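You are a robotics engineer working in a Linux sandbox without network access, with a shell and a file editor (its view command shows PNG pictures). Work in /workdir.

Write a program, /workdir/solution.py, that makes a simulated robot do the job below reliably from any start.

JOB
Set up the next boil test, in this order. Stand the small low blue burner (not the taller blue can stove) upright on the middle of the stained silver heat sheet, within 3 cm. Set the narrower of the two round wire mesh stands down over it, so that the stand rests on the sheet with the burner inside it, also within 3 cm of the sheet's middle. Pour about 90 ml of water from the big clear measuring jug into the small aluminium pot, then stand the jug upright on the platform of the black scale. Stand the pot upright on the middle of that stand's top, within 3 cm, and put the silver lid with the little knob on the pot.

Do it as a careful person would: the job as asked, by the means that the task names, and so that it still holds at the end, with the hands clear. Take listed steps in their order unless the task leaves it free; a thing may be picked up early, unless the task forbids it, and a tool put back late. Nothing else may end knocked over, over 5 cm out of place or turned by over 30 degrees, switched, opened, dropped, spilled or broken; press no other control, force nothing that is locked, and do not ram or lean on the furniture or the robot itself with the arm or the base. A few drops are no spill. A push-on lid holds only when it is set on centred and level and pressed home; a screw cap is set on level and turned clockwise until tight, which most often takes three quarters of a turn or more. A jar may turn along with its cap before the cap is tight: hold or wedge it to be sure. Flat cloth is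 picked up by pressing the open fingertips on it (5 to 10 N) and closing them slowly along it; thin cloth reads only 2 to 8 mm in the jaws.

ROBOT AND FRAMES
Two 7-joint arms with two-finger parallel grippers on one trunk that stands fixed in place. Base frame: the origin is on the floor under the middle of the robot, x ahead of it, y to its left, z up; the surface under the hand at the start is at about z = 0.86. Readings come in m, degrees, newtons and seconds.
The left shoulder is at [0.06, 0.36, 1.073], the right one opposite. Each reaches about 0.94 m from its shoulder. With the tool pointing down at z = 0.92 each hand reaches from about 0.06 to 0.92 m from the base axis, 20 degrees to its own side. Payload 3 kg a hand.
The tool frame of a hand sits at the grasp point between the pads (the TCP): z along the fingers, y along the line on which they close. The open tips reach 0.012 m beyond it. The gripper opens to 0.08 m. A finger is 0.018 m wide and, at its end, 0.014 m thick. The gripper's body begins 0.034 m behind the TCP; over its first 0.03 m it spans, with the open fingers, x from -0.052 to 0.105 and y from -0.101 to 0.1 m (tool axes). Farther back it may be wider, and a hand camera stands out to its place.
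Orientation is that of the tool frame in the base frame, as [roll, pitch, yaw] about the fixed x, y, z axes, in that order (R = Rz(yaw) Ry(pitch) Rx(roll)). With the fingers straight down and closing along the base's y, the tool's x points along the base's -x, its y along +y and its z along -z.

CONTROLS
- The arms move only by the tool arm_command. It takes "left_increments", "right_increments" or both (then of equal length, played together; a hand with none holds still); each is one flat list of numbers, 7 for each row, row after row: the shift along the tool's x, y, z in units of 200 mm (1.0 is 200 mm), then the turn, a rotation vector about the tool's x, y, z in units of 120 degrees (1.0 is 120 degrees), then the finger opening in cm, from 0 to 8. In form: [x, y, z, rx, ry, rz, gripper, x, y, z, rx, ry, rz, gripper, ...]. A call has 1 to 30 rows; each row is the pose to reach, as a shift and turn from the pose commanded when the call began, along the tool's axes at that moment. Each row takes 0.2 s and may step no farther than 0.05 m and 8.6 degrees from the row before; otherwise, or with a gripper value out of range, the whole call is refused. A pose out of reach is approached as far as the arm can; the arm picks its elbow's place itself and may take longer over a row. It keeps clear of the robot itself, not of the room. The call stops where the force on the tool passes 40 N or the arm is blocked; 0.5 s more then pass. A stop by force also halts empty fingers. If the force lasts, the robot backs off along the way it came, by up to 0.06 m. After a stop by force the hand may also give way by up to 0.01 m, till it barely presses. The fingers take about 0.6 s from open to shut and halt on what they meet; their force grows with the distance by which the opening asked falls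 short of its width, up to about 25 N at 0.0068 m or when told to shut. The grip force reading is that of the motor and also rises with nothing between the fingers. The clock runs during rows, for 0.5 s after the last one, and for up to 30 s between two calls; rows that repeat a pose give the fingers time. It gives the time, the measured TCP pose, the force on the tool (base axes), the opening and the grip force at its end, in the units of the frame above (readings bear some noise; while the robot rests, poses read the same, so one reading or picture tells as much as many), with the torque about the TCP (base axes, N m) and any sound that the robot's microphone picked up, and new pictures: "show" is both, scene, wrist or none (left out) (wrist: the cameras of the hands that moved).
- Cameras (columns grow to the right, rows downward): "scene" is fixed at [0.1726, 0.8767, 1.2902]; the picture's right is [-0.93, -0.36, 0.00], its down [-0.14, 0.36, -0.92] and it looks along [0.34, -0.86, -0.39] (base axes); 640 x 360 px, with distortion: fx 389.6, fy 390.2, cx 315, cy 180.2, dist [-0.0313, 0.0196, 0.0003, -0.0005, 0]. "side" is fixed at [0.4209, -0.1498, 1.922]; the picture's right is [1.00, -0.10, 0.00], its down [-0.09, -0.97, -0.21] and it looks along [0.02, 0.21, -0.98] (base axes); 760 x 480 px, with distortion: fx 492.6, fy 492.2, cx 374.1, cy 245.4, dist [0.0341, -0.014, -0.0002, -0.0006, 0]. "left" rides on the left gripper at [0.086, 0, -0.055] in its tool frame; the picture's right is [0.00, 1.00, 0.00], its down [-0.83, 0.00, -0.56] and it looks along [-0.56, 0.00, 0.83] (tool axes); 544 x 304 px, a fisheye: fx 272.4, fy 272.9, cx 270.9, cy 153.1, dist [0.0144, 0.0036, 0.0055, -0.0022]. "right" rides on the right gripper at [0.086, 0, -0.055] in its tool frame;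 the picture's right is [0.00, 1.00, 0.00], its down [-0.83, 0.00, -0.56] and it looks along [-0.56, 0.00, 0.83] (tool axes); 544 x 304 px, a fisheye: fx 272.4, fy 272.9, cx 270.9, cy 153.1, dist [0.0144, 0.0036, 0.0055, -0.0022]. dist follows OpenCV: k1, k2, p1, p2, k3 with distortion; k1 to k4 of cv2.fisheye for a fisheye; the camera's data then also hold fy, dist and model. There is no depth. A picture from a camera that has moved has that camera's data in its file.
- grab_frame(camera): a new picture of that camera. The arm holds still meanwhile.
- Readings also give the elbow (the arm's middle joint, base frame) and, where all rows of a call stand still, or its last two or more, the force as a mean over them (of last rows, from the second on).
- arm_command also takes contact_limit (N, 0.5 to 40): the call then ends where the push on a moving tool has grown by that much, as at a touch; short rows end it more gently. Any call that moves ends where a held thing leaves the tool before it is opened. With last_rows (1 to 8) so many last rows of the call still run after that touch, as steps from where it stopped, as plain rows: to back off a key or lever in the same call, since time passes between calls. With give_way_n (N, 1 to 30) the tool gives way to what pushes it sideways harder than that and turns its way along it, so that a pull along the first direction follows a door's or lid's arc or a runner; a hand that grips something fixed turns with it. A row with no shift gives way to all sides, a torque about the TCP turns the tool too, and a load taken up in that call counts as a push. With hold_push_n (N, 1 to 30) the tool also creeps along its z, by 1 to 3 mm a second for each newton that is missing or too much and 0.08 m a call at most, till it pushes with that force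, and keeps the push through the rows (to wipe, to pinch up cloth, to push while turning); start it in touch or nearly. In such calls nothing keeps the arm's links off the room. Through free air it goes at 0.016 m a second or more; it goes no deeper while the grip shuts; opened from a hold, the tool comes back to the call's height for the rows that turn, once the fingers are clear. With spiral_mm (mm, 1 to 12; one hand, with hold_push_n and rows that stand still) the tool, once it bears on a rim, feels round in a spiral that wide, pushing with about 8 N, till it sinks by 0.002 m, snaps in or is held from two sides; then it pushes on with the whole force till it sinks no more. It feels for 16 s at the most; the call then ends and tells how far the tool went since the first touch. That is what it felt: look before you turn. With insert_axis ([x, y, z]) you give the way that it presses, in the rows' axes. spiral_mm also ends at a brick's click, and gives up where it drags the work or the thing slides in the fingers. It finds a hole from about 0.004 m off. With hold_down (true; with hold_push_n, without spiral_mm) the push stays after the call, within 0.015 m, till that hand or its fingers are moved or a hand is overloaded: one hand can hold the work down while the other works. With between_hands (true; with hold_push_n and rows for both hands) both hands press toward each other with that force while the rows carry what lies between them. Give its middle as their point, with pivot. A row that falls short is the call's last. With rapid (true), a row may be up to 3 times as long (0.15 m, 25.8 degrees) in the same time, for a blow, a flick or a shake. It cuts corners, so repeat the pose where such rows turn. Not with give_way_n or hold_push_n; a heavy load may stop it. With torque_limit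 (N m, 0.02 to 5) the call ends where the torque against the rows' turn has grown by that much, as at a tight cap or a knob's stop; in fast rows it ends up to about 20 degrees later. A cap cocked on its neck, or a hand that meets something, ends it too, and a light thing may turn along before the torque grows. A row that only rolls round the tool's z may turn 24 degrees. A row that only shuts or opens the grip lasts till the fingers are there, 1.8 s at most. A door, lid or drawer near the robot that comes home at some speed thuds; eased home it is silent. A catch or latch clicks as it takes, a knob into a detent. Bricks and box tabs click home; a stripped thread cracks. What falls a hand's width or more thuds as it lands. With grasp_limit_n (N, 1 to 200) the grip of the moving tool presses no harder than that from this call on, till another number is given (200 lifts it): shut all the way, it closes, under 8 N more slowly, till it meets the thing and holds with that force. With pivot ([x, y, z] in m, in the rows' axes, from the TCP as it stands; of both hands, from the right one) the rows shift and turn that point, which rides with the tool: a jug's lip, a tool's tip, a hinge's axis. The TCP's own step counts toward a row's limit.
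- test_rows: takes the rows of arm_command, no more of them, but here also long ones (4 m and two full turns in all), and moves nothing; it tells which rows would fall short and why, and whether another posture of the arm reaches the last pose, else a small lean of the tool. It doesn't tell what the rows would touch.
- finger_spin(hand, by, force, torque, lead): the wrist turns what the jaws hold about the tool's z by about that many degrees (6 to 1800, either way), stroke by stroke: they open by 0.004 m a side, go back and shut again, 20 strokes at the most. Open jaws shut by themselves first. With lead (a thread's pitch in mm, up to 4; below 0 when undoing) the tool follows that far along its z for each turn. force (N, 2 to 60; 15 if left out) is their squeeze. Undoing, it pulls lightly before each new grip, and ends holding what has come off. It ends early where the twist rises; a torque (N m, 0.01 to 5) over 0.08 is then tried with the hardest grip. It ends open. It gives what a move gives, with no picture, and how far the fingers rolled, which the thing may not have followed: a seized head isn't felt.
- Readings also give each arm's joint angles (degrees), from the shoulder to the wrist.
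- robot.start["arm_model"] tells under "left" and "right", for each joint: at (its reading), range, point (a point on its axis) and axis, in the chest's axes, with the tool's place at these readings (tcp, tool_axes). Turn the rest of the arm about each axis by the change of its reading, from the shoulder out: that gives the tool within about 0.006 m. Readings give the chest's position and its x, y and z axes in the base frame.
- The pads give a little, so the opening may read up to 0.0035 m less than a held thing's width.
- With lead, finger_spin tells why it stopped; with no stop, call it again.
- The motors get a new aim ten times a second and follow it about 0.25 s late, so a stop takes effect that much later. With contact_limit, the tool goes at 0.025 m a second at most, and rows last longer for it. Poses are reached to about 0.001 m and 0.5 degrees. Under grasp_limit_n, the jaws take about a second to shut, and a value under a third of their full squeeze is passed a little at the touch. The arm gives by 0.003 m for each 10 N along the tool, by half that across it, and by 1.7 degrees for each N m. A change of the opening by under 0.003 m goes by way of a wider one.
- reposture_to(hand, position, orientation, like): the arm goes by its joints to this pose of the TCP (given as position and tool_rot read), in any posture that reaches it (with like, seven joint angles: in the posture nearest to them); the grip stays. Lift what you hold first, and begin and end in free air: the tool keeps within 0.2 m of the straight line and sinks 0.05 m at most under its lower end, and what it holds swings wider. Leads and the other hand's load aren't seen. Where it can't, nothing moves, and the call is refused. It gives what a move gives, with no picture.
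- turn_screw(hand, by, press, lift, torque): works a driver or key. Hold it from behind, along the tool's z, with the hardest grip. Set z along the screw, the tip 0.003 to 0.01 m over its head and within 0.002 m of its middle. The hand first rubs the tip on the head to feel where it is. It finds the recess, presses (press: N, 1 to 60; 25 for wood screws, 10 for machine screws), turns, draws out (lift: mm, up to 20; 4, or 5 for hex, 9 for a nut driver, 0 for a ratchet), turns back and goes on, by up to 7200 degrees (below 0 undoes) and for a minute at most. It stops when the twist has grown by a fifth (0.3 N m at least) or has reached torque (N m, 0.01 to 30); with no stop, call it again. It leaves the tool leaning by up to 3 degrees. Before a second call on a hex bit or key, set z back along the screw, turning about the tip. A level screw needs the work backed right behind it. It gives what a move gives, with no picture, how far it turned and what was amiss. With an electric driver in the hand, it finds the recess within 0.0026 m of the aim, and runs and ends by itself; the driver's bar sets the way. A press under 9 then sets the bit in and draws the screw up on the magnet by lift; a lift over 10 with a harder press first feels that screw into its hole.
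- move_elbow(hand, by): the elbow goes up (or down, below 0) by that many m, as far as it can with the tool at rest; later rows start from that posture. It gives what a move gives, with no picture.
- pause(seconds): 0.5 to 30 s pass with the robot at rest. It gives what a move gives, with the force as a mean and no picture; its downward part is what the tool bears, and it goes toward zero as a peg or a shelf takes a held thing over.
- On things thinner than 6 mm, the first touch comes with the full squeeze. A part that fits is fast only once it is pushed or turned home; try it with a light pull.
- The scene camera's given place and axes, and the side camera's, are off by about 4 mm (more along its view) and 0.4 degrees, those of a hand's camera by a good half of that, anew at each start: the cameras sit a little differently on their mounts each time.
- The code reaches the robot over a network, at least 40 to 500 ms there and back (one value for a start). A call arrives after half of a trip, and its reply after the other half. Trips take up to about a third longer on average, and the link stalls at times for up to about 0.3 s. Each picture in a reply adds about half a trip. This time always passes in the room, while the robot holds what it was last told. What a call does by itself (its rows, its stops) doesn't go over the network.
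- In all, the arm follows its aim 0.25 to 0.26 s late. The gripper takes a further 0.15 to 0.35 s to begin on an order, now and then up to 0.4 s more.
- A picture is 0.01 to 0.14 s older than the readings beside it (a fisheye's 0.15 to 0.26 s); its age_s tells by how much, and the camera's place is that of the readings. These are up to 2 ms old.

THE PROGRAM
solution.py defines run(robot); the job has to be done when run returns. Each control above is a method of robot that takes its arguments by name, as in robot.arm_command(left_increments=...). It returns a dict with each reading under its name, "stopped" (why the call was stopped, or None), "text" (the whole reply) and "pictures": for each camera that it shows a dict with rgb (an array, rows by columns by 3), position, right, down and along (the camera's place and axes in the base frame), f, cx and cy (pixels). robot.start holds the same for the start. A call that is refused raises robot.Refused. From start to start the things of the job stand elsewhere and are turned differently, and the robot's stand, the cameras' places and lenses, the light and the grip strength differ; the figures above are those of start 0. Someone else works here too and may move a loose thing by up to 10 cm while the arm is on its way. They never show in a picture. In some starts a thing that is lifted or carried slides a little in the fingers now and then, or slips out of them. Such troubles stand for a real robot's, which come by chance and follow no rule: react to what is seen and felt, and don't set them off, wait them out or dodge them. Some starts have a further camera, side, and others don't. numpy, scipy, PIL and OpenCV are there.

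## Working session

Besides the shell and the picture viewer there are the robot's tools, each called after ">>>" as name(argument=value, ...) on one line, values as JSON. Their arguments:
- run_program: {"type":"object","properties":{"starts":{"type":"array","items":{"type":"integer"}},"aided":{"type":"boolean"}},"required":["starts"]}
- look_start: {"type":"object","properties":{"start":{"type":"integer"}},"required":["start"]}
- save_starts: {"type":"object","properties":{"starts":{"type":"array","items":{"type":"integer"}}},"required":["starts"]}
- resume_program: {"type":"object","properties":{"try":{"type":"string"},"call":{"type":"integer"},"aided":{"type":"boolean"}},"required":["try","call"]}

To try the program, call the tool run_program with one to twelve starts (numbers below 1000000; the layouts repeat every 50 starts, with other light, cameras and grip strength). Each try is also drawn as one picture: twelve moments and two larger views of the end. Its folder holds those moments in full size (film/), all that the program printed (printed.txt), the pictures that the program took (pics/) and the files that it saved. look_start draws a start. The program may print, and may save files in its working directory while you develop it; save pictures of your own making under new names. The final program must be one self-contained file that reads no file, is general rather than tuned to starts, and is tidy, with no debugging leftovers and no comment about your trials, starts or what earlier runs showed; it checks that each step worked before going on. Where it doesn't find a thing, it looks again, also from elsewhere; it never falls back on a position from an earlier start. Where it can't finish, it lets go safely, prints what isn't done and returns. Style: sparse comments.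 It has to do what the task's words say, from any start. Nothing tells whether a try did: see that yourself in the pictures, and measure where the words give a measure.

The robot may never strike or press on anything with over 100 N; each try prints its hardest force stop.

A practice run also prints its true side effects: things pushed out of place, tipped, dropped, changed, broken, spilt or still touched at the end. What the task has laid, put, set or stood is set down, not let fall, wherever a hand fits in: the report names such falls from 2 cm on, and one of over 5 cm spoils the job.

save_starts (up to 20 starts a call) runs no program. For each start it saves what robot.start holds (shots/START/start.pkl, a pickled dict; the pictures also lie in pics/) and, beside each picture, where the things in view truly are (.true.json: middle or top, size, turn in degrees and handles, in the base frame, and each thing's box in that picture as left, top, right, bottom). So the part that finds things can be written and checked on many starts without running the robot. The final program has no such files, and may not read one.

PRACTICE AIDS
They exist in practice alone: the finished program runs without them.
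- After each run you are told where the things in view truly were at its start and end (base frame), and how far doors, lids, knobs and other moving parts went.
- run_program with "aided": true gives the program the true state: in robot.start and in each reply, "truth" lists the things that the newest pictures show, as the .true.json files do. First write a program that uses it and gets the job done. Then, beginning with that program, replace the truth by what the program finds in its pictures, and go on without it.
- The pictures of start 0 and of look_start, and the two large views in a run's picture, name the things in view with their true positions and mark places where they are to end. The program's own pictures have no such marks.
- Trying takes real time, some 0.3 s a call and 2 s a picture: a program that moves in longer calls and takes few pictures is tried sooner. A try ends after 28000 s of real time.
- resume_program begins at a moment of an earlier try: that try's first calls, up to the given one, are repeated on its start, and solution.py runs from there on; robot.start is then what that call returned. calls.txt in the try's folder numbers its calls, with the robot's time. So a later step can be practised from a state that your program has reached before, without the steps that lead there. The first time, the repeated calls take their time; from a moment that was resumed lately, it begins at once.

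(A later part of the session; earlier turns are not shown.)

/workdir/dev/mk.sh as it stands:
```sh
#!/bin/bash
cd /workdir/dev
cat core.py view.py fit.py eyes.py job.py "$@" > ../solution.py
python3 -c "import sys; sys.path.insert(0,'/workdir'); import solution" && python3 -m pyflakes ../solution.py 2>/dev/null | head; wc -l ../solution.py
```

```bash
cd /workdir/dev && cat fit.py eyes.py aid.py
```

```text
# Models of the things: curves and patches that a picture has to show

@dataclass
class Cue:
    kind: str
    weight: float
    points: np.ndarray
    along: np.ndarray = None
    facing: bool = False


def circle(kind, weight, r, z, arc=None, across=None, count=36):
    """A level ring, or an oval with across; an arc (from, to) is counted from the side nearest the camera."""
    a = np.linspace(*arc, count // 2) if arc else np.arange(count) * 360 / count
    size = np.array([r, across or r, 0])
    return Cue(kind, weight, heading(a) * size + z * UP, heading(a + 90) * size / r, arc is not None)


def lines(kind, weight, ends, count=8, facing=False):
    ends = np.array(ends, float)
    share = (np.arange(count)[:, None, None] + 0.5) / count
    way = ends[:, 1] - ends[:, 0]
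    return Cue(kind, weight, (ends[:, 0] + share * way).reshape(-1, 3), np.tile(way / norm(way)[:, None], (count, 1)), facing)


def both_sides(a, b):
    return [(a, b), (np.multiply(a, [1, -1, 1]), np.multiply(b, [1, -1, 1]))]


def border(corners, z):
    corners = [(x, y, z) for x, y in corners]
    return list(zip(corners, corners[1:] + corners[:1]))


def graduations(*marks):
    """Level strokes on the jug's wall: (height, from, to), in degrees from its handle."""
    points = [(0.0503 + 0.058 * z) * heading(np.arange(start, end, 2.0)) + z * UP for z, start, end in marks]
    return Cue('ink', 1, np.concatenate(points))


def jug_model(poured):
    level = 0.0438 - 0.000125 * poured
    return [circle('tint', 2, 0.0513, level, count=48), circle('tint', 1, 0.0505, 0.004, (-75, 75)),
            circle('grey', 1, 0.04, level, count=16), circle('faint', 1, 0.0586, 0.145, count=48)]


SHEET_CORNERS = [(-0.119, 0.180), (-0.119, -0.189), (0.118, -0.137), (0.118, -0.022), (0.056, 0.180)]
SCALE_CORNERS = [(0.058, 0.060), (-0.107, 0.060), (-0.107, -0.060), (0.058, -0.060)]
DISPLAY_CORNERS = [(-0.067, 0.026), (-0.091, 0.026), (-0.091, -0.026), (-0.067, -0.026)]
PATCHES = ('grey', 'wood', 'blue', 'brown', 'black', 'ink', 'wiry', 'smooth')

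MODELS = {
    'sheet': [lines('edge', 2, border(SHEET_CORNERS, 0), 12),
              lines('grey', 1, border(np.multiply(SHEET_CORNERS, 0.9), 0)),
              lines('wood', 1, border(np.multiply(SHEET_CORNERS, 1.1), 0))],
    'scale': [lines('edge', 1, border(SCALE_CORNERS, -0.002)), lines('edge', 1, border(DISPLAY_CORNERS, -0.002), 4),
              lines('grey', 1, border(np.multiply(SCALE_CORNERS, 0.85), 0)),
              lines('wood', 1, border(np.multiply(SCALE_CORNERS, 1.4), -0.018))],
    'burner': [circle('edge', 1, 0.0247, 0.0195), circle('edge', 1.5, 0.0147, 0.022),
               circle('edge', 0.7, 0.0239, 0.001, (-70, 70)), circle('blue', 0.7, 0.0235, 0.008, (-50, 50), count=12),
               circle('black', 0.5, 0.010, 0.021, count=10), circle('grey', 0.5, 0.020, 0.021, count=12)],
    'lid': [circle('edge', 2.5, 0.0337, 0.0032), circle('edge', 0.7, 0.0068, 0.0193, (70, 290)),
            circle('grey', 0.7, 0.027, 0.004, count=16), circle('brown', 1, 0.003, 0.02, count=6)],
    'pot': [circle('bright', 2, 0.0322, 0.058, count=60), circle('brink', 2.5, 0.0313, 0.058, count=60),
            circle('edge', 0.5, 0.0321, 0.0003, (-70, 70)), circle('grey', 1, 0.025, 0.058, count=12)],
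    'stand': [circle('line', 1, r, z, across=across, count=48) for r, across, z in (
        (0.0351, 0.0274, 0.0007), (0.0346, 0.027, 0.0123), (0.034, 0.0269, 0.024), (0.0335, 0.0267, 0.0357))],
    'jug': jug_model(0),
}
HANDLES = {
    'pot': [lines('edge', 1, both_sides((0.035, 0.0044, 0.0453), (0.0477, 0.0044, 0.0414))),
            lines('edge', 1, both_sides((0.0477, 0.0044, 0.0414), (0.0498, 0.0044, 0.0253))),
            lines('edge', 0.5, both_sides((0.0498, 0.0044, 0.0253), (0.035, 0.0044, 0.0189)))],
    'jug': [lines('haze', 2, both_sides((0.060, 0.0115, 0.134), (0.090, 0.0115, 0.134))),
            lines('haze', 1, both_sides((0.0914, 0.0115, 0.10), (0.0904, 0.0111, 0.04))),
            lines('haze', 1, both_sides((0.1007, 0.0097, 0.12), (0.0985, 0.0086, 0.04))),
            lines('faint', 1, both_sides((-0.070, 0.006, 0.145), (-0.048, 0.034, 0.145))),
            graduations(*((z, -111, -93) for z in (0.0677, 0.095, 0.1212)),
                        *((z, -111, -100) for z in (0.0527, 0.0815, 0.1085))),
            graduations((0.0677, -90, -77), (0.095, -90, -77), (0.1212, -90, -67))],
}
WIRE = [circle('wiry', 1, 0.03, 0.008, count=8), circle('wiry', 1, 0.03, 0.028, count=8),
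        circle('smooth', 0.5, 0.055, 0.018, count=8)]


def response(view, kind, uv, across):
    """How well the picture shows the cue at these pixels, from 0 to 1."""
    if kind in ('grey', 'wood'):
        grey = np.clip(-sample(view.red, uv) / 0.12 - 0.8, 0, 1)
        return grey if kind == 'grey' else 1 - grey
    if kind == 'blue':
        return np.clip(sample(view.blue, uv) / 0.25 - 1, 0, 1)
    if kind == 'brown':
        return np.clip(-sample(view.blue, uv) / 0.1 - 0.3, 0, 1)
    if kind == 'black':
        return np.clip(-sample(view.light, uv) / 0.4 - 0.7, 0, 1)
    if kind == 'ink':
        return np.clip(sample(view.ink, uv) / 0.02, 0, 1)
    if kind in ('wiry', 'smooth'):
        wiry = np.clip(sample(view.wiry, uv) / 0.015, 0, 1)
        return wiry if kind == 'wiry' else 1 - wiry
    lengthwise = across[..., ::-1] * [1, -1]
    if kind in ('edge', 'haze', 'tint'):
        image = {'edge': view.colour, 'haze': view.haze, 'tint': view.tint}[kind]
        step, rough = (norm(np.atleast_3d(sample(image, uv + d) - sample(image, uv - d))) for d in (across, lengthwise))
        value = np.maximum(step - rough, 0)
    elif kind == 'brink':
        value = np.maximum(sample(view.light, uv - across) - sample(view.light, uv + across), 0) / 0.1
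    else:
        image = {'bright': view.light, 'line': -view.light, 'faint': view.light - 3 * view.red}[kind]
        middle = sample(image, uv)
        a, b, c, d = (middle - sample(image, uv + k * way) for way in (across, lengthwise) for k in (-1.6, 1.6))
        value = np.maximum(a + b - (0.5 if kind == 'bright' else 1) * abs(a - b) - 0.5 * abs(c + d), 0) / 0.04
    return value / (1 + value)


def score(views, cues, poses, reach=1.0):
    """Geometric mean of the cues' responses for each pose: x, y, z, yaw, and leans about x and y."""
    lean = Rotation.from_rotvec(np.pad(poses[:, 4:], ((0, 0), (0, 1))), degrees=True).as_matrix()
    total = 0
    for cue in cues:
        shown, seen = 0.008, 0.08
        for view in views:
            yaw = azimuth(np.einsum('kji,kj->ki', lean, view.origin - poses[:, :3])) if cue.facing else poses[:, 3]
            axes = np.stack([heading(yaw), heading(yaw + 90), np.broadcast_to(UP, (len(poses), 3))], 1) @ lean.transpose(0, 2, 1)
            points = poses[:, None, :3] + cue.points @ axes
            uv = view.project(points)
            across = None
            if cue.kind not in PATCHES:
                way = view.project(points + 1e-4 * cue.along @ axes) - uv
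                across = reach * way[..., ::-1] * [1, -1] / (norm(way)[..., None] + 1e-12)
            visible = sample(view.free, uv)
            shown += (visible * response(view, cue.kind, uv, across)).mean(1)
            seen += visible.mean(1)
        total += cue.weight * np.log(shown / seen + 0.03)
    return np.exp(total / sum(cue.weight for cue in cues))


def refine(views, cues, pose, spread, rounds=10, pull=0.0):
    """Best pose near the given one, and its score; spread is the doubt in its numbers, pull holds it near."""
    random = np.random.default_rng(0)
    free = np.flatnonzero(spread)
    cover = np.diag(np.square(spread)[free])
    best = np.array(pose, float)
    for k in range(rounds):
        poses = np.tile(best, (60 * len(free) + (500 if k == 0 else 0), 1))
        poses[1:, free] = random.multivariate_normal(best[free], cover, len(poses) - 1)
        scores = score(views, cues, poses, 2.0 if k < 2 else 1.4)
        scores *= np.exp(-pull * np.square((poses - pose)[:, free] / np.take(spread, free)).sum(1))
        top = poses[np.argsort(-scores)[:6 * len(free)]]
        gaps = (top - top[0])[:, free]
        best, cover = top[0], 0.25 * cover + 0.75 * gaps.T @ gaps / len(gaps)
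    return best, scores.max()


SCANS = {'sheet': (0.02, 15, 360), 'scale': (0.012, 15, 360), 'stand': (0.003, 30, 180), 'burner': (0.004, 1, 1),
         'lid': (0.003, 1, 1), 'pot': (0.004, 1, 1), 'jug': (0.005, 1, 1)}


def detect(views, cues, scan, low, high, z):
    """Best pose of the thing between two corners on the bench, and its score."""
    step, turn_step, period = scan
    axes = np.meshgrid(np.arange(low[0], high[0], step), np.arange(low[1], high[1], step), z, np.arange(0, period, turn_step), 0, 0)
    poses = np.stack(axes, -1).reshape(-1, 6)
    patches = [c for c in cues if c.kind in PATCHES] or WIRE
    rough = np.concatenate([score(views, patches, part) for part in np.array_split(poses, len(poses) // 5000 + 1)])
    poses = poses[np.argsort(-rough)[:max(3000, len(poses) // 20)]]
    spread = np.array([0.6 * step, 0.6 * step, 0, 0.5 * turn_step * (period > 1), 0, 0])
    poses = poses[np.argsort(-score(views, cues, poses, 2.0))[:200]]
    poses = np.tile(poses, (10, 1)) + 0.7 * spread * np.random.default_rng(0).normal(size=(10 * len(poses), 6))
    poses = poses[np.argsort(-score(views, cues, poses, 2.0))]
    found = []
    while len(poses) and len(found) < 3:
        found.append(refine(views, cues, poses[0], 0.7 * spread, 7))
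        poses = poses[norm(poses[:, :2] - poses[0, :2]) > 0.015]
    return max(found, key=lambda f: f[1])


# Finding things

SURE = {'sheet': 0.7, 'scale': 0.7, 'burner': 0.6, 'lid': 0.6, 'pot': 0.55, 'stand': 0.29, 'jug': 0.49}
BENCH = np.array([[0.15, -0.6], [0.92, 0.65]])


class Eyes:
    def __init__(self, robot):
        self.robot = robot
        self.cameras = {}
        self.models = dict(MODELS)
        self.sheet = None

    def view(self, arm, picture=None):
        if picture is None:
            arm.pause(0.5)
            picture = self.robot.grab_frame(camera=arm.side)['pictures'][arm.side]
        if arm.side not in self.cameras:
            self.cameras[arm.side] = Camera(picture)
        return View(picture, self.cameras[arm.side], arm.measured(), arm.read('opening'))

    def inset(self, points):
        """How far the points lie inside the sheet's border."""
        corners = np.pad(SHEET_CORNERS, ((0, 0), (0, 1))) @ self.sheet.axes.T + self.sheet.base
        polygon = corners[:, :2].astype(np.float32)
        return np.array([cv2.pointPolygonTest(polygon, (float(p[0]), float(p[1])), True) for p in points])

    def surface(self, points):
        return np.where(self.inset(points) > 0, SHEET, TABLE)

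    def fit(self, views, thing, spread, pull=0.0):
        pose, sure = refine(views, self.models[thing.name], thing.pose, spread, pull=pull)
        return posed(thing.name, pose), sure

    def confirm(self, views, thing, strict=0.8, trust=1.4):
        """The thing, if it is at about the place expected."""
        spin = {'stand': 6, 'sheet': 2, 'scale': 2}.get(thing.name, 0)
        seen, sure = self.fit(views, thing, [0.003, 0.003, 0, spin, 0, 0])
        if sure > strict * SURE[thing.name] and apart(seen.base, thing.base) < 0.008:
            return self.orient(views, seen, trust)
        return None

    def seek(self, views, name, area=BENCH, yaw=0.0, strict=1.0):
        """The thing, wherever it stands within the area."""
        z = {'sheet': SHEET, 'scale': PLATFORM}.get(name, TABLE + 0.001)
        pose = detect(views, self.models[name], SCANS[name], *area, z)[0]
        if name in HANDLES:
            pose[3] = yaw
        if name not in ('sheet', 'scale'):
            pose[2] = self.surface([pose])[0]
        return self.confirm(views, posed(name, pose), strict, trust=1)

    def orient(self, views, thing, trust):
        """Turns the thing to where its handle shows; trust favours the heading that it is thought to have."""
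        if thing.name not in HANDLES:
            return thing
        if thing.name == 'pot':
            views = [v.without(thing.base + ring(0.0345, 0.058)) for v in views]
        turns = np.arange(-180, 180, 1.0)
        poses = thing.pose + np.outer(turns, [0, 0, 0, 1, 0, 0])
        scores = score(views, HANDLES[thing.name], poses, 1.4)
        best = np.argmax(scores * np.where(abs(turns) < 20, trust, 1))
        return posed(thing.name, poses[best]) if scores[best] > (0.27 if thing.name == 'pot' else 0.2) else thing

    def held(self, view, thing):
        """The thing as it hangs in the hand; it counts as sunk or leaning only if that fits clearly better."""
        spin = 3 * (thing.name == 'stand')
        fits = [self.fit([view], replace(thing, base=thing.base - sunk * UP), [0.002, 0.002, 0.003, spin, 0, 0], 0.008)
                for sunk in (0, 0.011, 0.022)]
        if thing.name != 'jug':
            fits.append(self.fit([view], fits[0][0], [0.004, 0.004, 0.005, spin, 5, 5], 0.002))
        seen, sure = max(fits, key=lambda fit: fit[1] * (1.18 if fit is fits[0] else 1))
        return seen if sure > 0.8 * SURE[thing.name] else None

    def bare(self, views, spots):
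        """Which spots some view shows as empty wood."""
        poses = np.pad(spots, ((0, 0), (0, 3)))
        patch = Cue('wood', 1, np.concatenate([ring(r, 0, 16) for r in (0.015, 0.03, 0.045)]))
        return np.max([score([v], [patch], poses) for v in views], 0) > 0.93


import pickle, time, traceback, sys
NAMES = {'burner': 'small blue burner', 'stand': 'small mesh pot stand', 'pot': 'aluminium pot', 'lid': 'aluminium pot lid', 'jug': 'water jug', 'scale': 'scale platform', 'sheet': 'aluminium heat sheet'}
T0 = time.time(); LOG = []; CALLS = []; NOW = [0.0]; DBG = []; TRUTH = {}; FRESH = set(); JOB = []
np.set_printoptions(precision=1, suppress=True, linewidth=200)
def debug(*a):
    DBG.append('%.0f/%.0f ' % (NOW[0], time.time() - T0) + ' '.join(str(x) for x in a))
def true_pose(T, name):
    t = T[NAMES[name]]
    if name == 'scale': return np.array([*t['top'], t['yaw'] + 90, 0, 0])
    if name == 'sheet': return np.array([t['centre'][0] + 0.001, t['centre'][1] + 0.0055, SHEET, t['yaw'] + 90, 0, 0])
    hh = {'burner': 0.011, 'lid': 0.0105, 'pot': 0.0293, 'stand': 0.0183, 'jug': 0.0723}[name]
    b = at(t['centre'], t['centre'][2] - hh); yaw = t['yaw']
    if name == 'jug': b = b - 0.0145 * heading(yaw)
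    if name == 'pot': b = b - 0.0051 * heading(yaw + 90) - 0.0018 * heading(yaw); yaw += 125
    return np.array([*b, yaw, 0, 0])
def err(t):
    if NAMES[t.name] not in TRUTH: return f'at {t.base * 1000} {t.yaw:.0f}'
    e = t.pose - true_pose(TRUTH, t.name)
    return f"err {e[:3] * 1000}" + (f" {wrap(e[3], 180 if t.name == 'stand' else 360):.0f}d" if t.name not in ('burner', 'lid') else '') + f" tilt {TRUTH[NAMES[t.name]].get('tilt')}" + ('' if NAMES[t.name] in FRESH else ' STALE')
class Spy:
    def __init__(s, robot): s._r = robot; s.start = robot.start; s.Refused = robot.Refused
    def __getattr__(s, k):
        f = getattr(s._r, k)
        def g(**kw):
            rep = f(**kw)
            if 'time' in rep: NOW[0] = rep['time']
            CALLS.append((k, kw, {a: b for a, b in rep.items() if a != 'pictures'}))
            if rep.get('stopped') and 'as much as was asked' not in rep['stopped']: debug('STOP', rep['stopped'])
            if 'out of reach' in rep.get('text', '') and k != 'test_rows': debug('REACH', rep['text'][:200].replace('\n', ' '))
            if 'sound' in rep.get('text', ''): debug('SOUND', [l for l in rep['text'].split('\n') if 'sound' in l])
            if kw.get('hold_push_n'): debug('PUSH', kw['hold_push_n'], rep['left_position'], rep['left_wrist_force'], [(t['centre'], t.get('tilt')) for t in rep.get('truth') or [] if t['name'] in (NAMES['lid'], NAMES['pot'], NAMES['stand'])])
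            if k == 'grab_frame' and rep.get('truth'):
                now = {t['name']: t for t in rep['truth']}; FRESH.clear(); FRESH.update(now)
                mine = [NAMES[a.load.name] for a in (JOB[0].left, JOB[0].right) if a.load]
                for n, t in now.items():
                    if n in TRUTH and 'centre' in t and norm(np.subtract(t['centre'], TRUTH[n]['centre'])[:2]) > 0.003 and n not in mine:
                        debug('   MOVED', n, TRUTH[n]['centre'], '->', t['centre'], t['yaw'], t.get('tilt'))
                TRUTH.update(now)
            return rep
        return g
def hook(cls, name, before=None, after=None):
    f = getattr(cls, name)
    def g(self, *a, **k):
        if before: before(self, *a, **k)
        r = f(self, *a, **k)
        if after: after(r, self, *a, **k)
        return r
    setattr(cls, name, g)
def on_view(v, eyes, arm, picture=None):
    f = sys._getframe(2); tag = f.f_code.co_name + '<' + f.f_back.f_code.co_name + '<' + f.f_back.f_back.f_code.co_name
    J = JOB[0]
    LOG.append(dict(tag=tag, cam=arm.side, pic=v.picture, state={k: x for k, x in arm.reading.items() if k not in ('pictures', 'text', 'truth')}, truth=dict(TRUTH), now=list(FRESH), t=NOW[0],
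                    load=arm.load and (arm.load.name, arm.carried().pose), things={n: t.pose for n, t in J.things.items()}, water=J.water))
    debug('pic', len(LOG) - 1, tag)
hook(Eyes, 'view', after=on_view)
hook(Eyes, 'fit', after=lambda r, e, views, t, sp, pull=0: debug('  fit', t.name, f'{r[1]:.2f}', 'shift', (r[0].base - t.base) * 1000, err(r[0]) if not (t.name in HANDLES) else err(r[0]), r[0].lean if sp[4] else ''))
hook(Eyes, 'orient', after=lambda r, e, views, t, trust: t.name in HANDLES and abs(wrap(r.yaw - t.yaw)) > 3 and debug('  orient', t.name, f'{t.yaw:.0f}->{r.yaw:.0f}', err(r)))
hook(Eyes, 'seek', before=lambda e, views, n, *a: debug('  seek', n))
hook(Job, 'gauge', after=lambda r, j: debug('gauge', round(j.water, 1)))
hook(Arm, 'weigh', after=lambda r, a, s: debug('weigh', s, r))
hook(Arm, 'fingers', after=lambda r, a, o, *f: debug('fingers', o, a.read('opening'), a.load and err(a.carried())))
hook(Job, 'recover', before=lambda j, regrip: debug('SETBACK', sys.exc_info()[1], 'REGRIP' * regrip))
hook(Job, 'splash', after=lambda r, j, p, a: debug('splashed to', round(r, 2), 'goal', round(a, 2)))
for _n in ('survey', 'search', 'move_aside', 'place_burner', 'place_stand', 'pour', 'place_jug', 'place_pot', 'place_lid'):
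    hook(Job, _n, before=lambda j, *a, _n=_n: debug('==', _n, *a))
hook(Job, 'set_down', before=lambda j, arm, base, yaw, **k: debug('set_down', arm.load.name, base * 1000, round(yaw)))
_run = globals().get('run')
def run(robot):
    robot = Spy(robot); TRUTH.update({t['name']: t for t in robot.start.get('truth') or []})
    hook(Job, '__init__', after=lambda r, j, rb: JOB.append(j))
    try:
        _run(robot) if _run else Job(robot).work()
    except Exception:
        debug(traceback.format_exc()); print(traceback.format_exc()[-150:])
    debug('end', 'water', round(JOB[0].water, 1), 'setbacks', [d.split(' ', 2)[2][:60] for d in DBG if 'SETBACK' in d])
    pickle.dump((LOG, {s: (c.mount, c.wood) for s, c in JOB[0].eyes.cameras.items()}), open('log.pkl', 'wb')); pickle.dump(CALLS, open('calls.pkl', 'wb')); open('dbg.txt', 'w').write('\n'.join(DBG) + '\n')
    print(DBG[-1][:300])
```

```bash
cd /workdir/dev && sed -n 1,300p job.py
```

```text
# The job

@dataclass
class Grip:
    """Where the fingers take a thing, how wide it is there, and their opening and squeeze."""
    height: float
    width: float
    opening: float
    force: float
    out: float = 0.0
    around: float = 0.0
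    flare: float = 0.0

    def spot(self, thing):
        return thing.base + self.out * heading(thing.yaw + self.around) + self.height * UP

    def axes(self, thing, yaw, pitch):
        return turn(heading(thing.yaw + self.around + 90), self.flare) @ down(yaw, pitch)


GRIPS = {
    'burner': Grip(0.017, 0.048, 0.072, 20),
    'stand': Grip(0.036, 0.055, 0.070, 10),
    'pot': Grip(0.042, 0.062, 0.080, 20),
    'lid': Grip(0.023, 0.014, 0.040, 15),
    'jug': Grip(0.115, 0.0035, 0.036, 200, out=0.0567, around=34, flare=3.4),
}
HOVER = 0.065
YAWS = np.arange(-240, 130, 5.0)
JUG_LIP = np.array([-0.0725, 0.0, 0.145])
JUG_SKIN = np.concatenate([[JUG_LIP], ring(0.018, 0), ring(0.035, 0),
                           *(ring(0.051 + 0.06 * z, z) for z in np.linspace(0, 0.145, 15))])
WATER = 90.0
NEWTONS_PER_ML = 0.00981
ML_PER_DEGREE = 19.5
BRIM = 58.3  # the full jug does not run below this tilt
TILTS = np.arange(0, 78, 0.1)


def aim(target, distance, yaw, pitch):
    """The hand's pose that has its camera look at the target."""
    camera = np.array([0.086, 0, -0.055]) + distance * np.array([-0.56, 0, 0.83])
    return target - down(yaw, pitch) @ camera, yaw, pitch


class Job:
    def __init__(self, robot):
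        self.robot = robot
        self.left, self.right = Arm(robot, 'left'), Arm(robot, 'right')
        self.eyes = Eyes(robot)
        self.things, self.origins, self.missing = {}, {}, set()
        self.overview = []
        self.water, self.full_weight = 0.0, None
        self.surveyed = self.poured = False

    @property
    def middle(self):
        return self.eyes.sheet.base

    def others(self, *names):
        return [t for t in self.things.values() if t.name not in names]

    def last_stood(self, name):
        return self.things.get(name) or self.origins[name][0]

    # Moving about

    def travel(self, arm, p, yaw, pitch=0, gap=0.015):
        """Goes to a pose; a load stays as low as the things on the way allow, an empty hand keeps well above them."""
        points, step, margin = hand_points(arm.read('opening')), 0.035, 0.0
        if arm.load:
            here, axes = arm.measured()
            points, step = np.concatenate([points, (arm.carried().outline() - here) @ axes]), 0.02
        elif apart(p, arm.p) > 0.1:
            margin = 0.08
        R, spin = arm.level(yaw) if arm.load else down(yaw, pitch), yaw - arm.yaw
        shares = np.linspace(0, 1, 50)
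        sweep = np.array([points @ ((1 - s) * arm.R + s * turn(UP, -spin) @ R).T @ turn(UP, spin * s).T
                          + arm.p + (p - arm.p) * s for s in shares])
        rise = headroom(sweep, self.others(), gap, margin)
        if rise.max() > 0:
            z = np.max(rise + arm.p[2] + (p[2] - arm.p[2]) * shares)
            if z > arm.p[2]:
                arm.move(at(arm.p, z), step=step)
            arm.move(at(p, max(z, p[2])), R, yaw, step=step)
            if z <= p[2]:
                return
        arm.move(p, R, yaw, step=step)

    def park(self, arm):
        p = np.array([0.36, 0.42 if arm is self.left else -0.42, 1.16])
        if norm(arm.p - p) > 0.02:
            self.travel(arm, p, 0)

    def use(self, arm, name=None):
        """Gets the other arm out of the way and frees the hands of all but the named thing."""
        other = self.right if arm is self.left else self.left
        self.put_back(other)
        self.park(other)
        if arm.load and arm.load.name != name:
            self.put_back(arm)

    def room(self, name, spots, yaws, opening):
        """Rates the left hand's yaws at each grip spot by the room round the hand and its wrist's travel."""
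        points = np.array([hand_points(opening) @ down(yaw).T for yaw in yaws])
        gaps = clearance(points + spots[:, None, None], self.others(name))
        wrist = abs(self.left.wrist_angle(yaws, spots[:, None]))
        return np.where(wrist < 150, np.minimum(gaps, 0.02) - 2e-5 * wrist, -1)

    def roomy_yaw(self, name, base, near, yaws=YAWS, opening=None):
        grip = GRIPS[name]
        rating = self.room(name, base[None] + grip.height * UP, yaws, opening or grip.opening)[0]
        return yaws[np.argmax(rating - 4e-5 * abs(yaws - near))]

    def free_spots(self, name):
        """Empty, level places in front of the sheet's middle, and how well the left hand gets at them."""
        x, y = np.meshgrid(np.arange(-0.34, -0.05, 0.015), np.arange(-0.36, 0.25, 0.015))
        spots = self.middle + np.stack([x, y, 0 * x], -1).reshape(-1, 3)
        spots[:, 2] = self.eyes.surface(spots)
        reach = apart(spots, SHOULDERS['left'])
        spots = spots[(reach > 0.36) & (reach < 0.72) & (apart(spots, self.middle) > 0.13)]
        spots = spots[(self.eyes.inset(spots) > 0.038) | self.eyes.bare(self.overview, spots)]
        gaps = clearance(spots[:, None], self.others(name))
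        spots, gaps = spots[gaps > 0.06], gaps[gaps > 0.06]
        if not len(spots):
            raise Trouble(f'there is no room for the {name}')
        room = self.room(name, spots + GRIPS[name].height * UP, YAWS[::3], GRIPS[name].opening)
        return spots, np.percentile(room, 80, axis=1) + 0.3 * np.minimum(gaps, 0.10)

    # Looking

    def look(self, arm, name=None):
        """Takes a picture, measures the named thing in it and notes others that have been moved."""
        view = self.regard_load(arm) if arm.load else self.eyes.view(arm)
        if arm.load and arm.load.name not in ('stand', 'jug'):
            view = view.without(arm.carried().outline())
        for thing in self.others('scale', name):
            stacked = any(apart(thing.base, t.base) < 0.02 for t in self.others(thing.name))
            if not stacked and view.shows(thing.outline()) > 0.9 and norm(view.origin - thing.base) < 0.35:
                if not self.eyes.confirm([view], thing):
                    self.relocate(view, thing, 1.2)
        if name is None:
            return None
        thing = self.things[name]
        if name == 'stand' and 'burner' in self.things:
            view = view.without(self.things['burner'].outline())
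        seen = self.eyes.confirm([view], thing)
        if seen:
            self.note(seen)
        elif not self.relocate(view, thing, 1.0):
            self.missing.add(name)
        if name in self.missing:
            raise Again(f'the {name} is not where it was')
        return self.things[name]

    def relocate(self, view, thing, strict):
        """Finds a thing near where it was; to tell which way the jug now points takes more views than this one."""
        seen = self.eyes.seek([view], thing.name, thing.base[:2] + [[-0.13], [0.13]], thing.yaw, strict)
        if seen is None or view.shows(seen.outline()) < 0.6:
            return False
        self.note(seen)
        if thing.name == 'jug':
            self.missing.add('jug')
        return True

    def vantages(self, arm, name):
        side = 1 if arm is self.left else -1
        if name in self.things:
            base = self.things[name].base
            for swing in (0, -70 * side):
                yield aim(base, 0.33, arm.bearing(base) + swing, -15)
        for x, y, yaw in ((0.36, 0.22, 0), (0.48, 0.10, 0), (0.42, 0.40, -30), (0.55, 0.25, -70)):
            yield np.array([x, side * y, 1.17]), side * yaw, -12

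    def search(self, name):
        arm = self.right if name in ('jug', 'scale') else self.left
        self.use(arm)
        views = []
        for vantage in self.vantages(arm, name):
            self.travel(arm, *vantage)
            views.append(self.eyes.view(arm))
            seen = self.eyes.seek(views[-2:], name) if len(views) > 1 else None
            if seen:
                self.note(seen)
                return
        raise Trouble(f'the {name} cannot be found')

    def note(self, thing):
        if thing.name == 'sheet':
            self.eyes.sheet = thing
        else:
            self.things[thing.name] = thing
        self.missing.discard(thing.name)
        return thing

    def spot(self, views, name):
        seen = self.eyes.seek(views, name)
        if seen:
            self.note(seen)
        else:
            self.search(name)

    def survey(self):
        left, right, eyes = self.left, self.right, self.eyes
        right.move([0.36, -0.17, 1.2], down(0, -6), 0)
        left.move([0.35, 0.25, 1.17], down(0, -6), 0)
        lefts, rights = ([eyes.view(arm), eyes.view(Arm(self.robot, arm.side), self.robot.start['pictures'][arm.side])]
                         for arm in (left, right))
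        self.spot(lefts + rights, 'sheet')
        self.spot(rights, 'scale')
        self.spot(lefts[:1] + rights, 'jug')
        self.park(left)
        for pose in (aim(self.things['scale'].base + [0, 0.05, 0], 0.3, 60, -10),
                     aim(self.things['jug'].base, 0.36, 0, -28)):
            self.travel(right, *pose)
            rights.append(eyes.view(right))
        self.park(right)
        for pose in (aim(self.middle, 0.27, 0, -8), aim(self.middle, 0.25, -80, -8)):
            self.travel(left, *pose)
            lefts.append(eyes.view(left))
        for views in (lefts, rights):
            calibrate(views, eyes.surface)
        self.overview = lefts + rights
        for views, thing in ((lefts, eyes.sheet), (rights, self.things['scale']), (rights, self.things['jug'])):
            self.note(eyes.confirm(views, thing, trust=1) or thing)
        for views, name in ((lefts[2:], 'pot'), (lefts[2:], 'stand'), (lefts[:2] + rights[:1], 'burner'),
                            (lefts[:2] + rights[:1], 'lid')):
            self.spot(views, name)
        self.surveyed = True

    # Picking up and setting down

    def slant(self, name):
        """Pitch of the hand that keeps the wrist clear of the shoulder when a thing stands very near it."""
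        reach = apart(self.last_stood(name).base, SHOULDERS['left'])
        return -min(260 * (0.31 - reach), 30) if reach < 0.29 and name in ('burner', 'lid') else 0

    def plan_grasp(self, arm, thing, near):
        """The grip and the hand's yaw; the jug is pinched by its wall, on either side of the handle."""
        grip, yaws = GRIPS[thing.name], YAWS
        if thing.name == 'jug':
            yaw = arm.reachable_yaw(thing.yaw + grip.around - 90, thing.base)
            if abs(arm.wrist_angle(yaw, grip.spot(thing))) < 145:
                return grip, yaw
            return replace(grip, around=-grip.around), arm.reachable_yaw(thing.yaw - grip.around + 90, thing.base)
        if thing.name == 'stand':
            yaws = wrap(thing.yaw) + np.array([-360, -180, 0, 180])
        elif thing.name == 'pot':
            yaws = yaws[abs(wrap(yaws - thing.yaw, 180)) < 40]
        elif self.slant(thing.name):
            yaws = yaws[abs(yaws - arm.bearing(thing.base)) < 25]
        return grip, self.roomy_yaw(thing.name, thing.base, near, yaws)

    def hold(self, arm, name, near=None):
        """Picks the thing up, with the hand's yaw near the given one if there is a choice."""
        self.use(arm, name)
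        if arm.load:
            return
        thing, pitch = self.things[name], self.slant(name)
        grip, yaw = self.plan_grasp(arm, thing, arm.bearing(thing.base) if near is None else near)
        arm.opening = grip.opening
        self.travel(arm, grip.spot(thing) + HOVER * UP, yaw, pitch)
        for doubt, above in ((0.015, 0.04), (0.003, 0.035)):
            seen = self.look(arm, name)
            spin = wrap(seen.yaw - thing.yaw, 180 if name == 'stand' else 360)
            if abs(spin) > 15 and name == 'jug':
                self.missing.add(name)
            if apart(seen.base, thing.base) > doubt or abs(spin) > 15:
                raise Again(f'the {name} has moved')
            thing, yaw = seen, yaw + spin * (name in ('stand', 'jug'))
            arm.settle(grip.spot(thing) + above * UP, grip.axes(thing, yaw, pitch), yaw)
        start = arm.p
        if not arm.attempt(start - above * UP, step=0.006, contact_limit=4):
            arm.fingers(0, grip.force)
            if abs(arm.read('opening') - grip.width) < min(0.005, 0.7 * grip.width):
                arm.take(thing)
                self.origins[name] = self.things.pop(name), yaw
                arm.move(arm.p + 0.015 * UP, step=0.006)
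                self.regard_load(arm)
                return
            arm.fingers(grip.opening)
        arm.move(start + 0.02 * UP, step=0.012)
        raise Again(f'the fingers missed the {name}')

    def is_empty(self, arm):
        return arm.read('opening') < 0.6 * GRIPS[arm.load.name].width - 0.001

    def write_off_load(self, arm):
        """Marks the load as lying somewhere below the hand, and lifts the hand clear of it."""
        thing = arm.carried()
        self.things[thing.name] = Thing(thing.name, at(thing.base, TABLE), thing.yaw)
        self.missing.add(thing.name)
        arm.load = None
        arm.attempt(arm.p + HOVER * UP, step=0.015)

    def regard_load(self, arm):
        """Measures how the load hangs in the hand, and returns the view."""
        view = self.eyes.view(arm)
```

```bash
cd /workdir/dev && sed -n 300,570p job.py
```

```text
        view = self.eyes.view(arm)
        if self.is_empty(arm):
            raise Again(f'the {arm.load.name} slipped out')
        arm.take(self.eyes.held(view, arm.carried()) or arm.carried())
        return view

    def set_down(self, arm, base, yaw, above=0.01, opening=None):
        """Lowers the load till it stands with its base at the given point, and lets go."""
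        name = arm.load.name
        self.travel(arm, base - arm.level(yaw) @ arm.load.offset + (above + 0.005) * UP, yaw, gap=0.01)
        for _ in range(3):
            self.regard_load(arm)
            R = arm.level(yaw)
            arm.settle(base - R @ arm.load.offset + above * UP, R)
            start = arm.p
            touched = arm.attempt(start - (above + 0.015) * UP, step=0.003, contact_limit=2)
            if touched and arm.carried().base[2] < base[2] + (0.009 if name == 'jug' else 0.004):
                break
            arm.move(start + 0.005 * UP, step=0.006)
        else:
            raise Again(f'the {name} does not come to rest')
        if name == 'lid' and base[2] > PLATFORM:
            arm.rub_in()
        self.things[name] = Thing(name, base, arm.carried().yaw)
        arm.load = None
        arm.fingers(opening or GRIPS[name].opening)
        arm.move(arm.p + HOVER * UP, down(yaw), step=0.012)
        self.look(arm, name)

    def put_back(self, arm):
        if arm.load:
            thing, yaw = self.origins[arm.load.name]
            self.set_down(arm, thing.base, yaw)

    def peek(self, arm, name, yaw, beyond, aside=0.0):
        """Brings the load above the named thing, but out of the camera's way, and measures where that stands."""
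        thing = self.things[name]
        inward = min((heading(yaw + s) for s in (-90, 90)), key=lambda way: way[0])
        base = thing.top + 0.02 * UP + beyond * heading(yaw) + aside * inward
        self.travel(arm, base - arm.level(yaw) @ arm.load.offset, yaw)
        seen = self.look(arm, name)
        if apart(seen.base, thing.base) > 0.005:
            raise Again(f'the {name} has moved')
        return seen

    # The steps

    def move_aside(self, name):
        arm = self.left
        self.hold(arm, name)
        spots, rating = self.free_spots(name)
        rating -= 0.05 * apart(spots, arm.p)
        if name == 'pot':
            rating += self.pouring_room(spots, 0.01)
        spot = spots[np.argmax(rating)]
        self.set_down(arm, spot, self.roomy_yaw(name, spot, arm.yaw))

    def fetch(self, name, near=None):
        """Takes a thing with the fingers straight down, if need be after setting it farther out."""
        if self.slant(name):
            self.move_aside(name)
        self.hold(self.left, name, near)

    def pouring_room(self, spots, slack):
        """Rates places for the pot; far below zero where the jug cannot pour into it."""
        fits = ((apart(spots, SHOULDERS['right']) < 0.70 - 2 * slack) & (apart(spots, self.middle) > 0.115 + slack)
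                & (spots[..., 0] < self.middle[0] - 0.05 - slack) & (spots[..., 2] < TABLE + 0.01))
        tail = spots - 0.13 * heading(self.right.bearing(spots) - 110)
        return np.where(fits, 0.2 * np.minimum(apart(tail, self.middle), 0.11), -10)

    def place_burner(self):
        arm = self.left
        away = at(self.middle - self.things['stand'].base, 0)
        if norm(away) < 0.048:
            return self.move_aside('stand')
        spot = self.middle + away / norm(away) * np.clip(0.066 - norm(away), 0, 0.014)
        yaw = self.roomy_yaw('burner', spot, -30, opening=0.06)
        self.fetch('burner', yaw)
        self.travel(arm, spot - 0.02 * heading(yaw) + 0.07 * UP, yaw)
        self.look(arm)
        if clearance(spot[None], self.others()) < 0.03:
            raise Again('the middle of the sheet is not free')
        self.set_down(arm, spot, yaw, opening=0.06)

    def place_stand(self):
        arm = self.left
        self.hold(arm, 'stand')
        self.set_down(arm, self.peek(arm, 'burner', arm.yaw, 0.035).base, arm.yaw, above=0.03)

    def lip(self):
        """The spout's tip in the tool frame. Tipping toward it from the fingers twists the jug little in them."""
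        return self.right.load.offset + self.right.load.axes @ JUG_LIP

    def pour_path(self):
        """A pose for each of the tilts: from where the jug hangs till its spout is low over the pot's middle."""
        arm, load, way = self.right, self.right.load, azimuth(self.right.R @ self.lip())
        axes = Rotation.from_rotvec(np.outer(TILTS, heading(way + 90)), degrees=True).as_matrix() @ arm.R
        raised = np.interp(TILTS, [0, BRIM - 4], [1, 0])
        places = self.things['pot'].base - 0.006 * heading(way) - axes @ self.lip()
        places += np.outer(raised, at(arm.p - places[0], 0))
        skin = places[:, None] + (load.offset + JUG_SKIN @ load.axes.T) @ axes.transpose(0, 2, 1)
        floor = np.interp(raised, [0, 1], [TABLE + 0.028, arm.carried().base[2]])
        heights = np.maximum(headroom(skin, self.others(), 0.017), floor - skin[..., 2].min(1))
        heights = np.max(heights - 0.004 * abs(TILTS - TILTS[:, None]), 1)
        return list(zip(places + heights[:, None] * UP, axes))

    def tip(self, path, tilt, rate):
        """Moves along the path to this tilt, by rate degrees a row, and returns the tilt measured."""
        arm = self.right
        start = angle(path[0][1], arm.R)
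        tilts = np.linspace(start, tilt, int(abs(tilt - start) / rate) + 2)[1:]
        stopped = arm.follow([path[np.argmin(abs(TILTS - t))] for t in tilts])
        if stopped:
            raise Again(f'the pour was cut short: {stopped}')
        return angle(path[0][1], arm.measured()[1])

    def splash(self, path, goal):
        """Creeps on till the measured tilt is at the goal, lets the water run, and eases off."""
        for tilt in np.arange(goal - 0.3, goal + 1.5, 0.2):
            if self.tip(path, tilt, 0.25) > goal - 0.15:
                break
        self.right.pause(2)
        reached = angle(path[0][1], self.right.measured()[1])
        self.tip(path, tilt - 2.5, 0.5)
        return reached

    def gauge(self):
        """Weighs the jug to learn how much has left it."""
        arm = self.right
        weight = arm.weigh(60 if self.full_weight else 90)
        if self.is_empty(arm):
            raise Again('the jug slipped out')
        self.full_weight = self.full_weight or weight
        self.water = max(self.full_weight - weight, 0) / NEWTONS_PER_ML
        self.poured = self.water > WATER - 6
        self.eyes.models['jug'] = jug_model(self.water)

    def measure_out(self, path):
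        """Pours by splashes, each reckoned from the weight after the last."""
        tilt = BRIM + self.water / ML_PER_DEGREE
        self.tip(path, tilt, 2.2)
        while not self.poured:
            goal = tilt + (WATER - self.water) / ML_PER_DEGREE
            if goal > TILTS[-1] - 2:
                raise Trouble('the jug gives too little water')
            tilt = self.splash(path, goal)
            self.gauge()

    def pour(self):
        arm = self.right
        self.hold(arm, 'jug')
        pot = self.things['pot']
        yaw = arm.reachable_yaw(arm.bearing(pot.base) - 110 - azimuth(down(0) @ self.lip()), pot.base)
        beside = np.sign(arm.load.offset[1]) * heading(yaw + 90)
        self.travel(arm, pot.base + 0.215 * UP + 0.04 * beside - 0.02 * heading(yaw), yaw)
        self.gauge()
        if apart(self.look(arm, 'pot').base, pot.base) > 0.006:
            raise Again('the pot has moved')
        if not self.poured:
            path = self.pour_path()
            try:
                self.measure_out(path)
            finally:
                self.tip(path, 0, 2.0)

    def place_jug(self):
        arm, scale = self.right, self.things['scale']
        self.hold(arm, 'jug')
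        yaws = YAWS + 120
        yaws = yaws[abs(arm.wrist_angle(yaws, scale.base)) < 130]
        self.set_down(arm, scale.base, yaws[np.argmin(abs(yaws - arm.yaw))])

    def place_pot(self):
        arm = self.left
        self.hold(arm, 'pot')
        yaw = self.roomy_yaw('pot', self.middle + 0.037 * UP, arm.yaw)
        self.set_down(arm, self.peek(arm, 'stand', yaw, 0.02, 0.07).top, yaw)

    def place_lid(self):
        arm = self.left
        self.fetch('lid')
        yaw = np.clip(arm.yaw, -60, 30)
        self.set_down(arm, self.peek(arm, 'pot', yaw, 0.03, 0.03).base + 0.057 * UP, yaw)

    def stands(self, name, place, within):
        thing = self.things.get(name)
        return thing is not None and apart(thing.base, place) < within and abs(thing.base[2] - place[2]) < 0.006

    def to_do(self):
        """What is left of the job, in order."""
        burner, stand, pot = map(self.last_stood, ('burner', 'stand', 'pot'))
        steps = [
            ('moving the pot aside', lambda: self.move_aside('pot'),
             self.poured or ('pot' in self.things and self.pouring_room(pot.base, 0) > -1)),
            ('the burner on the sheet', self.place_burner, self.stands('burner', self.middle, 0.022)),
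            ('the stand over the burner', self.place_stand,
             self.stands('stand', burner.base, 0.012) and self.stands('stand', self.middle, 0.026)),
            ('the water in the pot', self.pour, self.poured),
            ('the jug on the scale', self.place_jug, self.stands('jug', self.things['scale'].base, 0.012)),
            ('the pot on the stand', self.place_pot, self.stands('pot', stand.top, 0.006)),
            ('the lid on the pot', self.place_lid, self.stands('lid', pot.top, 0.004))]
        return [(label, step) for label, step, done in steps if not done]

    def work(self):
        setbacks = 0
        for _ in range(30):
            try:
                if not self.surveyed:
                    self.survey()
                elif self.missing:
                    self.search(min(self.missing))
                elif self.to_do():
                    self.to_do()[0][1]()
                else:
                    return
                setbacks = 0
            except Again as reason:
                print(f'Trying again: {reason}')
                setbacks += 1
                self.recover(regrip=setbacks % 4 == 0)
        raise Trouble('too many attempts failed')

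    def recover(self, regrip):
        for arm in (self.left, self.right):
            if arm.load:
                arm.pause(2)
                if self.is_empty(arm):
                    self.write_off_load(arm)
                elif regrip:
                    self.let_go(arm)

    def let_go(self, arm):
        """Stands the load back where it came from, or else straight below."""
        try:
            self.put_back(arm)
        except Again:
            if arm.load:
                if not self.is_empty(arm):
                    arm.attempt(arm.p + (TABLE - 0.01 - arm.carried().base[2]) * UP, step=0.004, contact_limit=2)
                    arm.fingers(GRIPS[arm.load.name].opening)
                self.write_off_load(arm)

    def withdraw(self):
        for action in (self.let_go, self.park):
            for arm in (self.left, self.right):
                try:
                    action(arm)
                except (Again, self.robot.Refused) as reason:
                    print(f'The {arm.side} arm could not withdraw: {reason}')

    def report(self):
        undone = [label for label, _ in self.to_do()] if self.surveyed else ['all steps']
        undone += [f'finding the {name} again' for name in sorted(self.missing)]
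        print('Not done: ' + '; '.join(undone) if undone else 'The boil test is set up.')
        print(f'Water poured, by weight: {self.water:.0f} ml')


def run(robot):
    job = Job(robot)
    try:
        job.work()
    except (Trouble, Again, robot.Refused) as reason:
        print(f'Stopped: {reason}')
    job.withdraw()
    job.report()
```

```bash
cd /workdir/dev && cp job.py old/job_024.py && cp eyes.py old/eyes_024.py && ./mk.sh aid.py && cat sm.sh
```

```text
1294 ../solution.py
#!/bin/bash
# short digest of runs
for d in /workdir/runs/$1*; do echo -n "# ${d##*/} "; grep -E "MOVED|SETBACK|STOP|REACH|SOUND|Error|gauge|splashed|== search" $d/dbg.txt | grep -v "MOVED.*, 0.9[0-9]*\] ->" | sed 's#/[0-9]* # #; s/splashed to/@/; s/ goal.*//; s/gauge //' | cut -c1-${2:-130} | tr '\n' ';'; grep "fit lid" $d/dbg.txt | tail -1 | sed 's/.*err/ lid err/'; done
```

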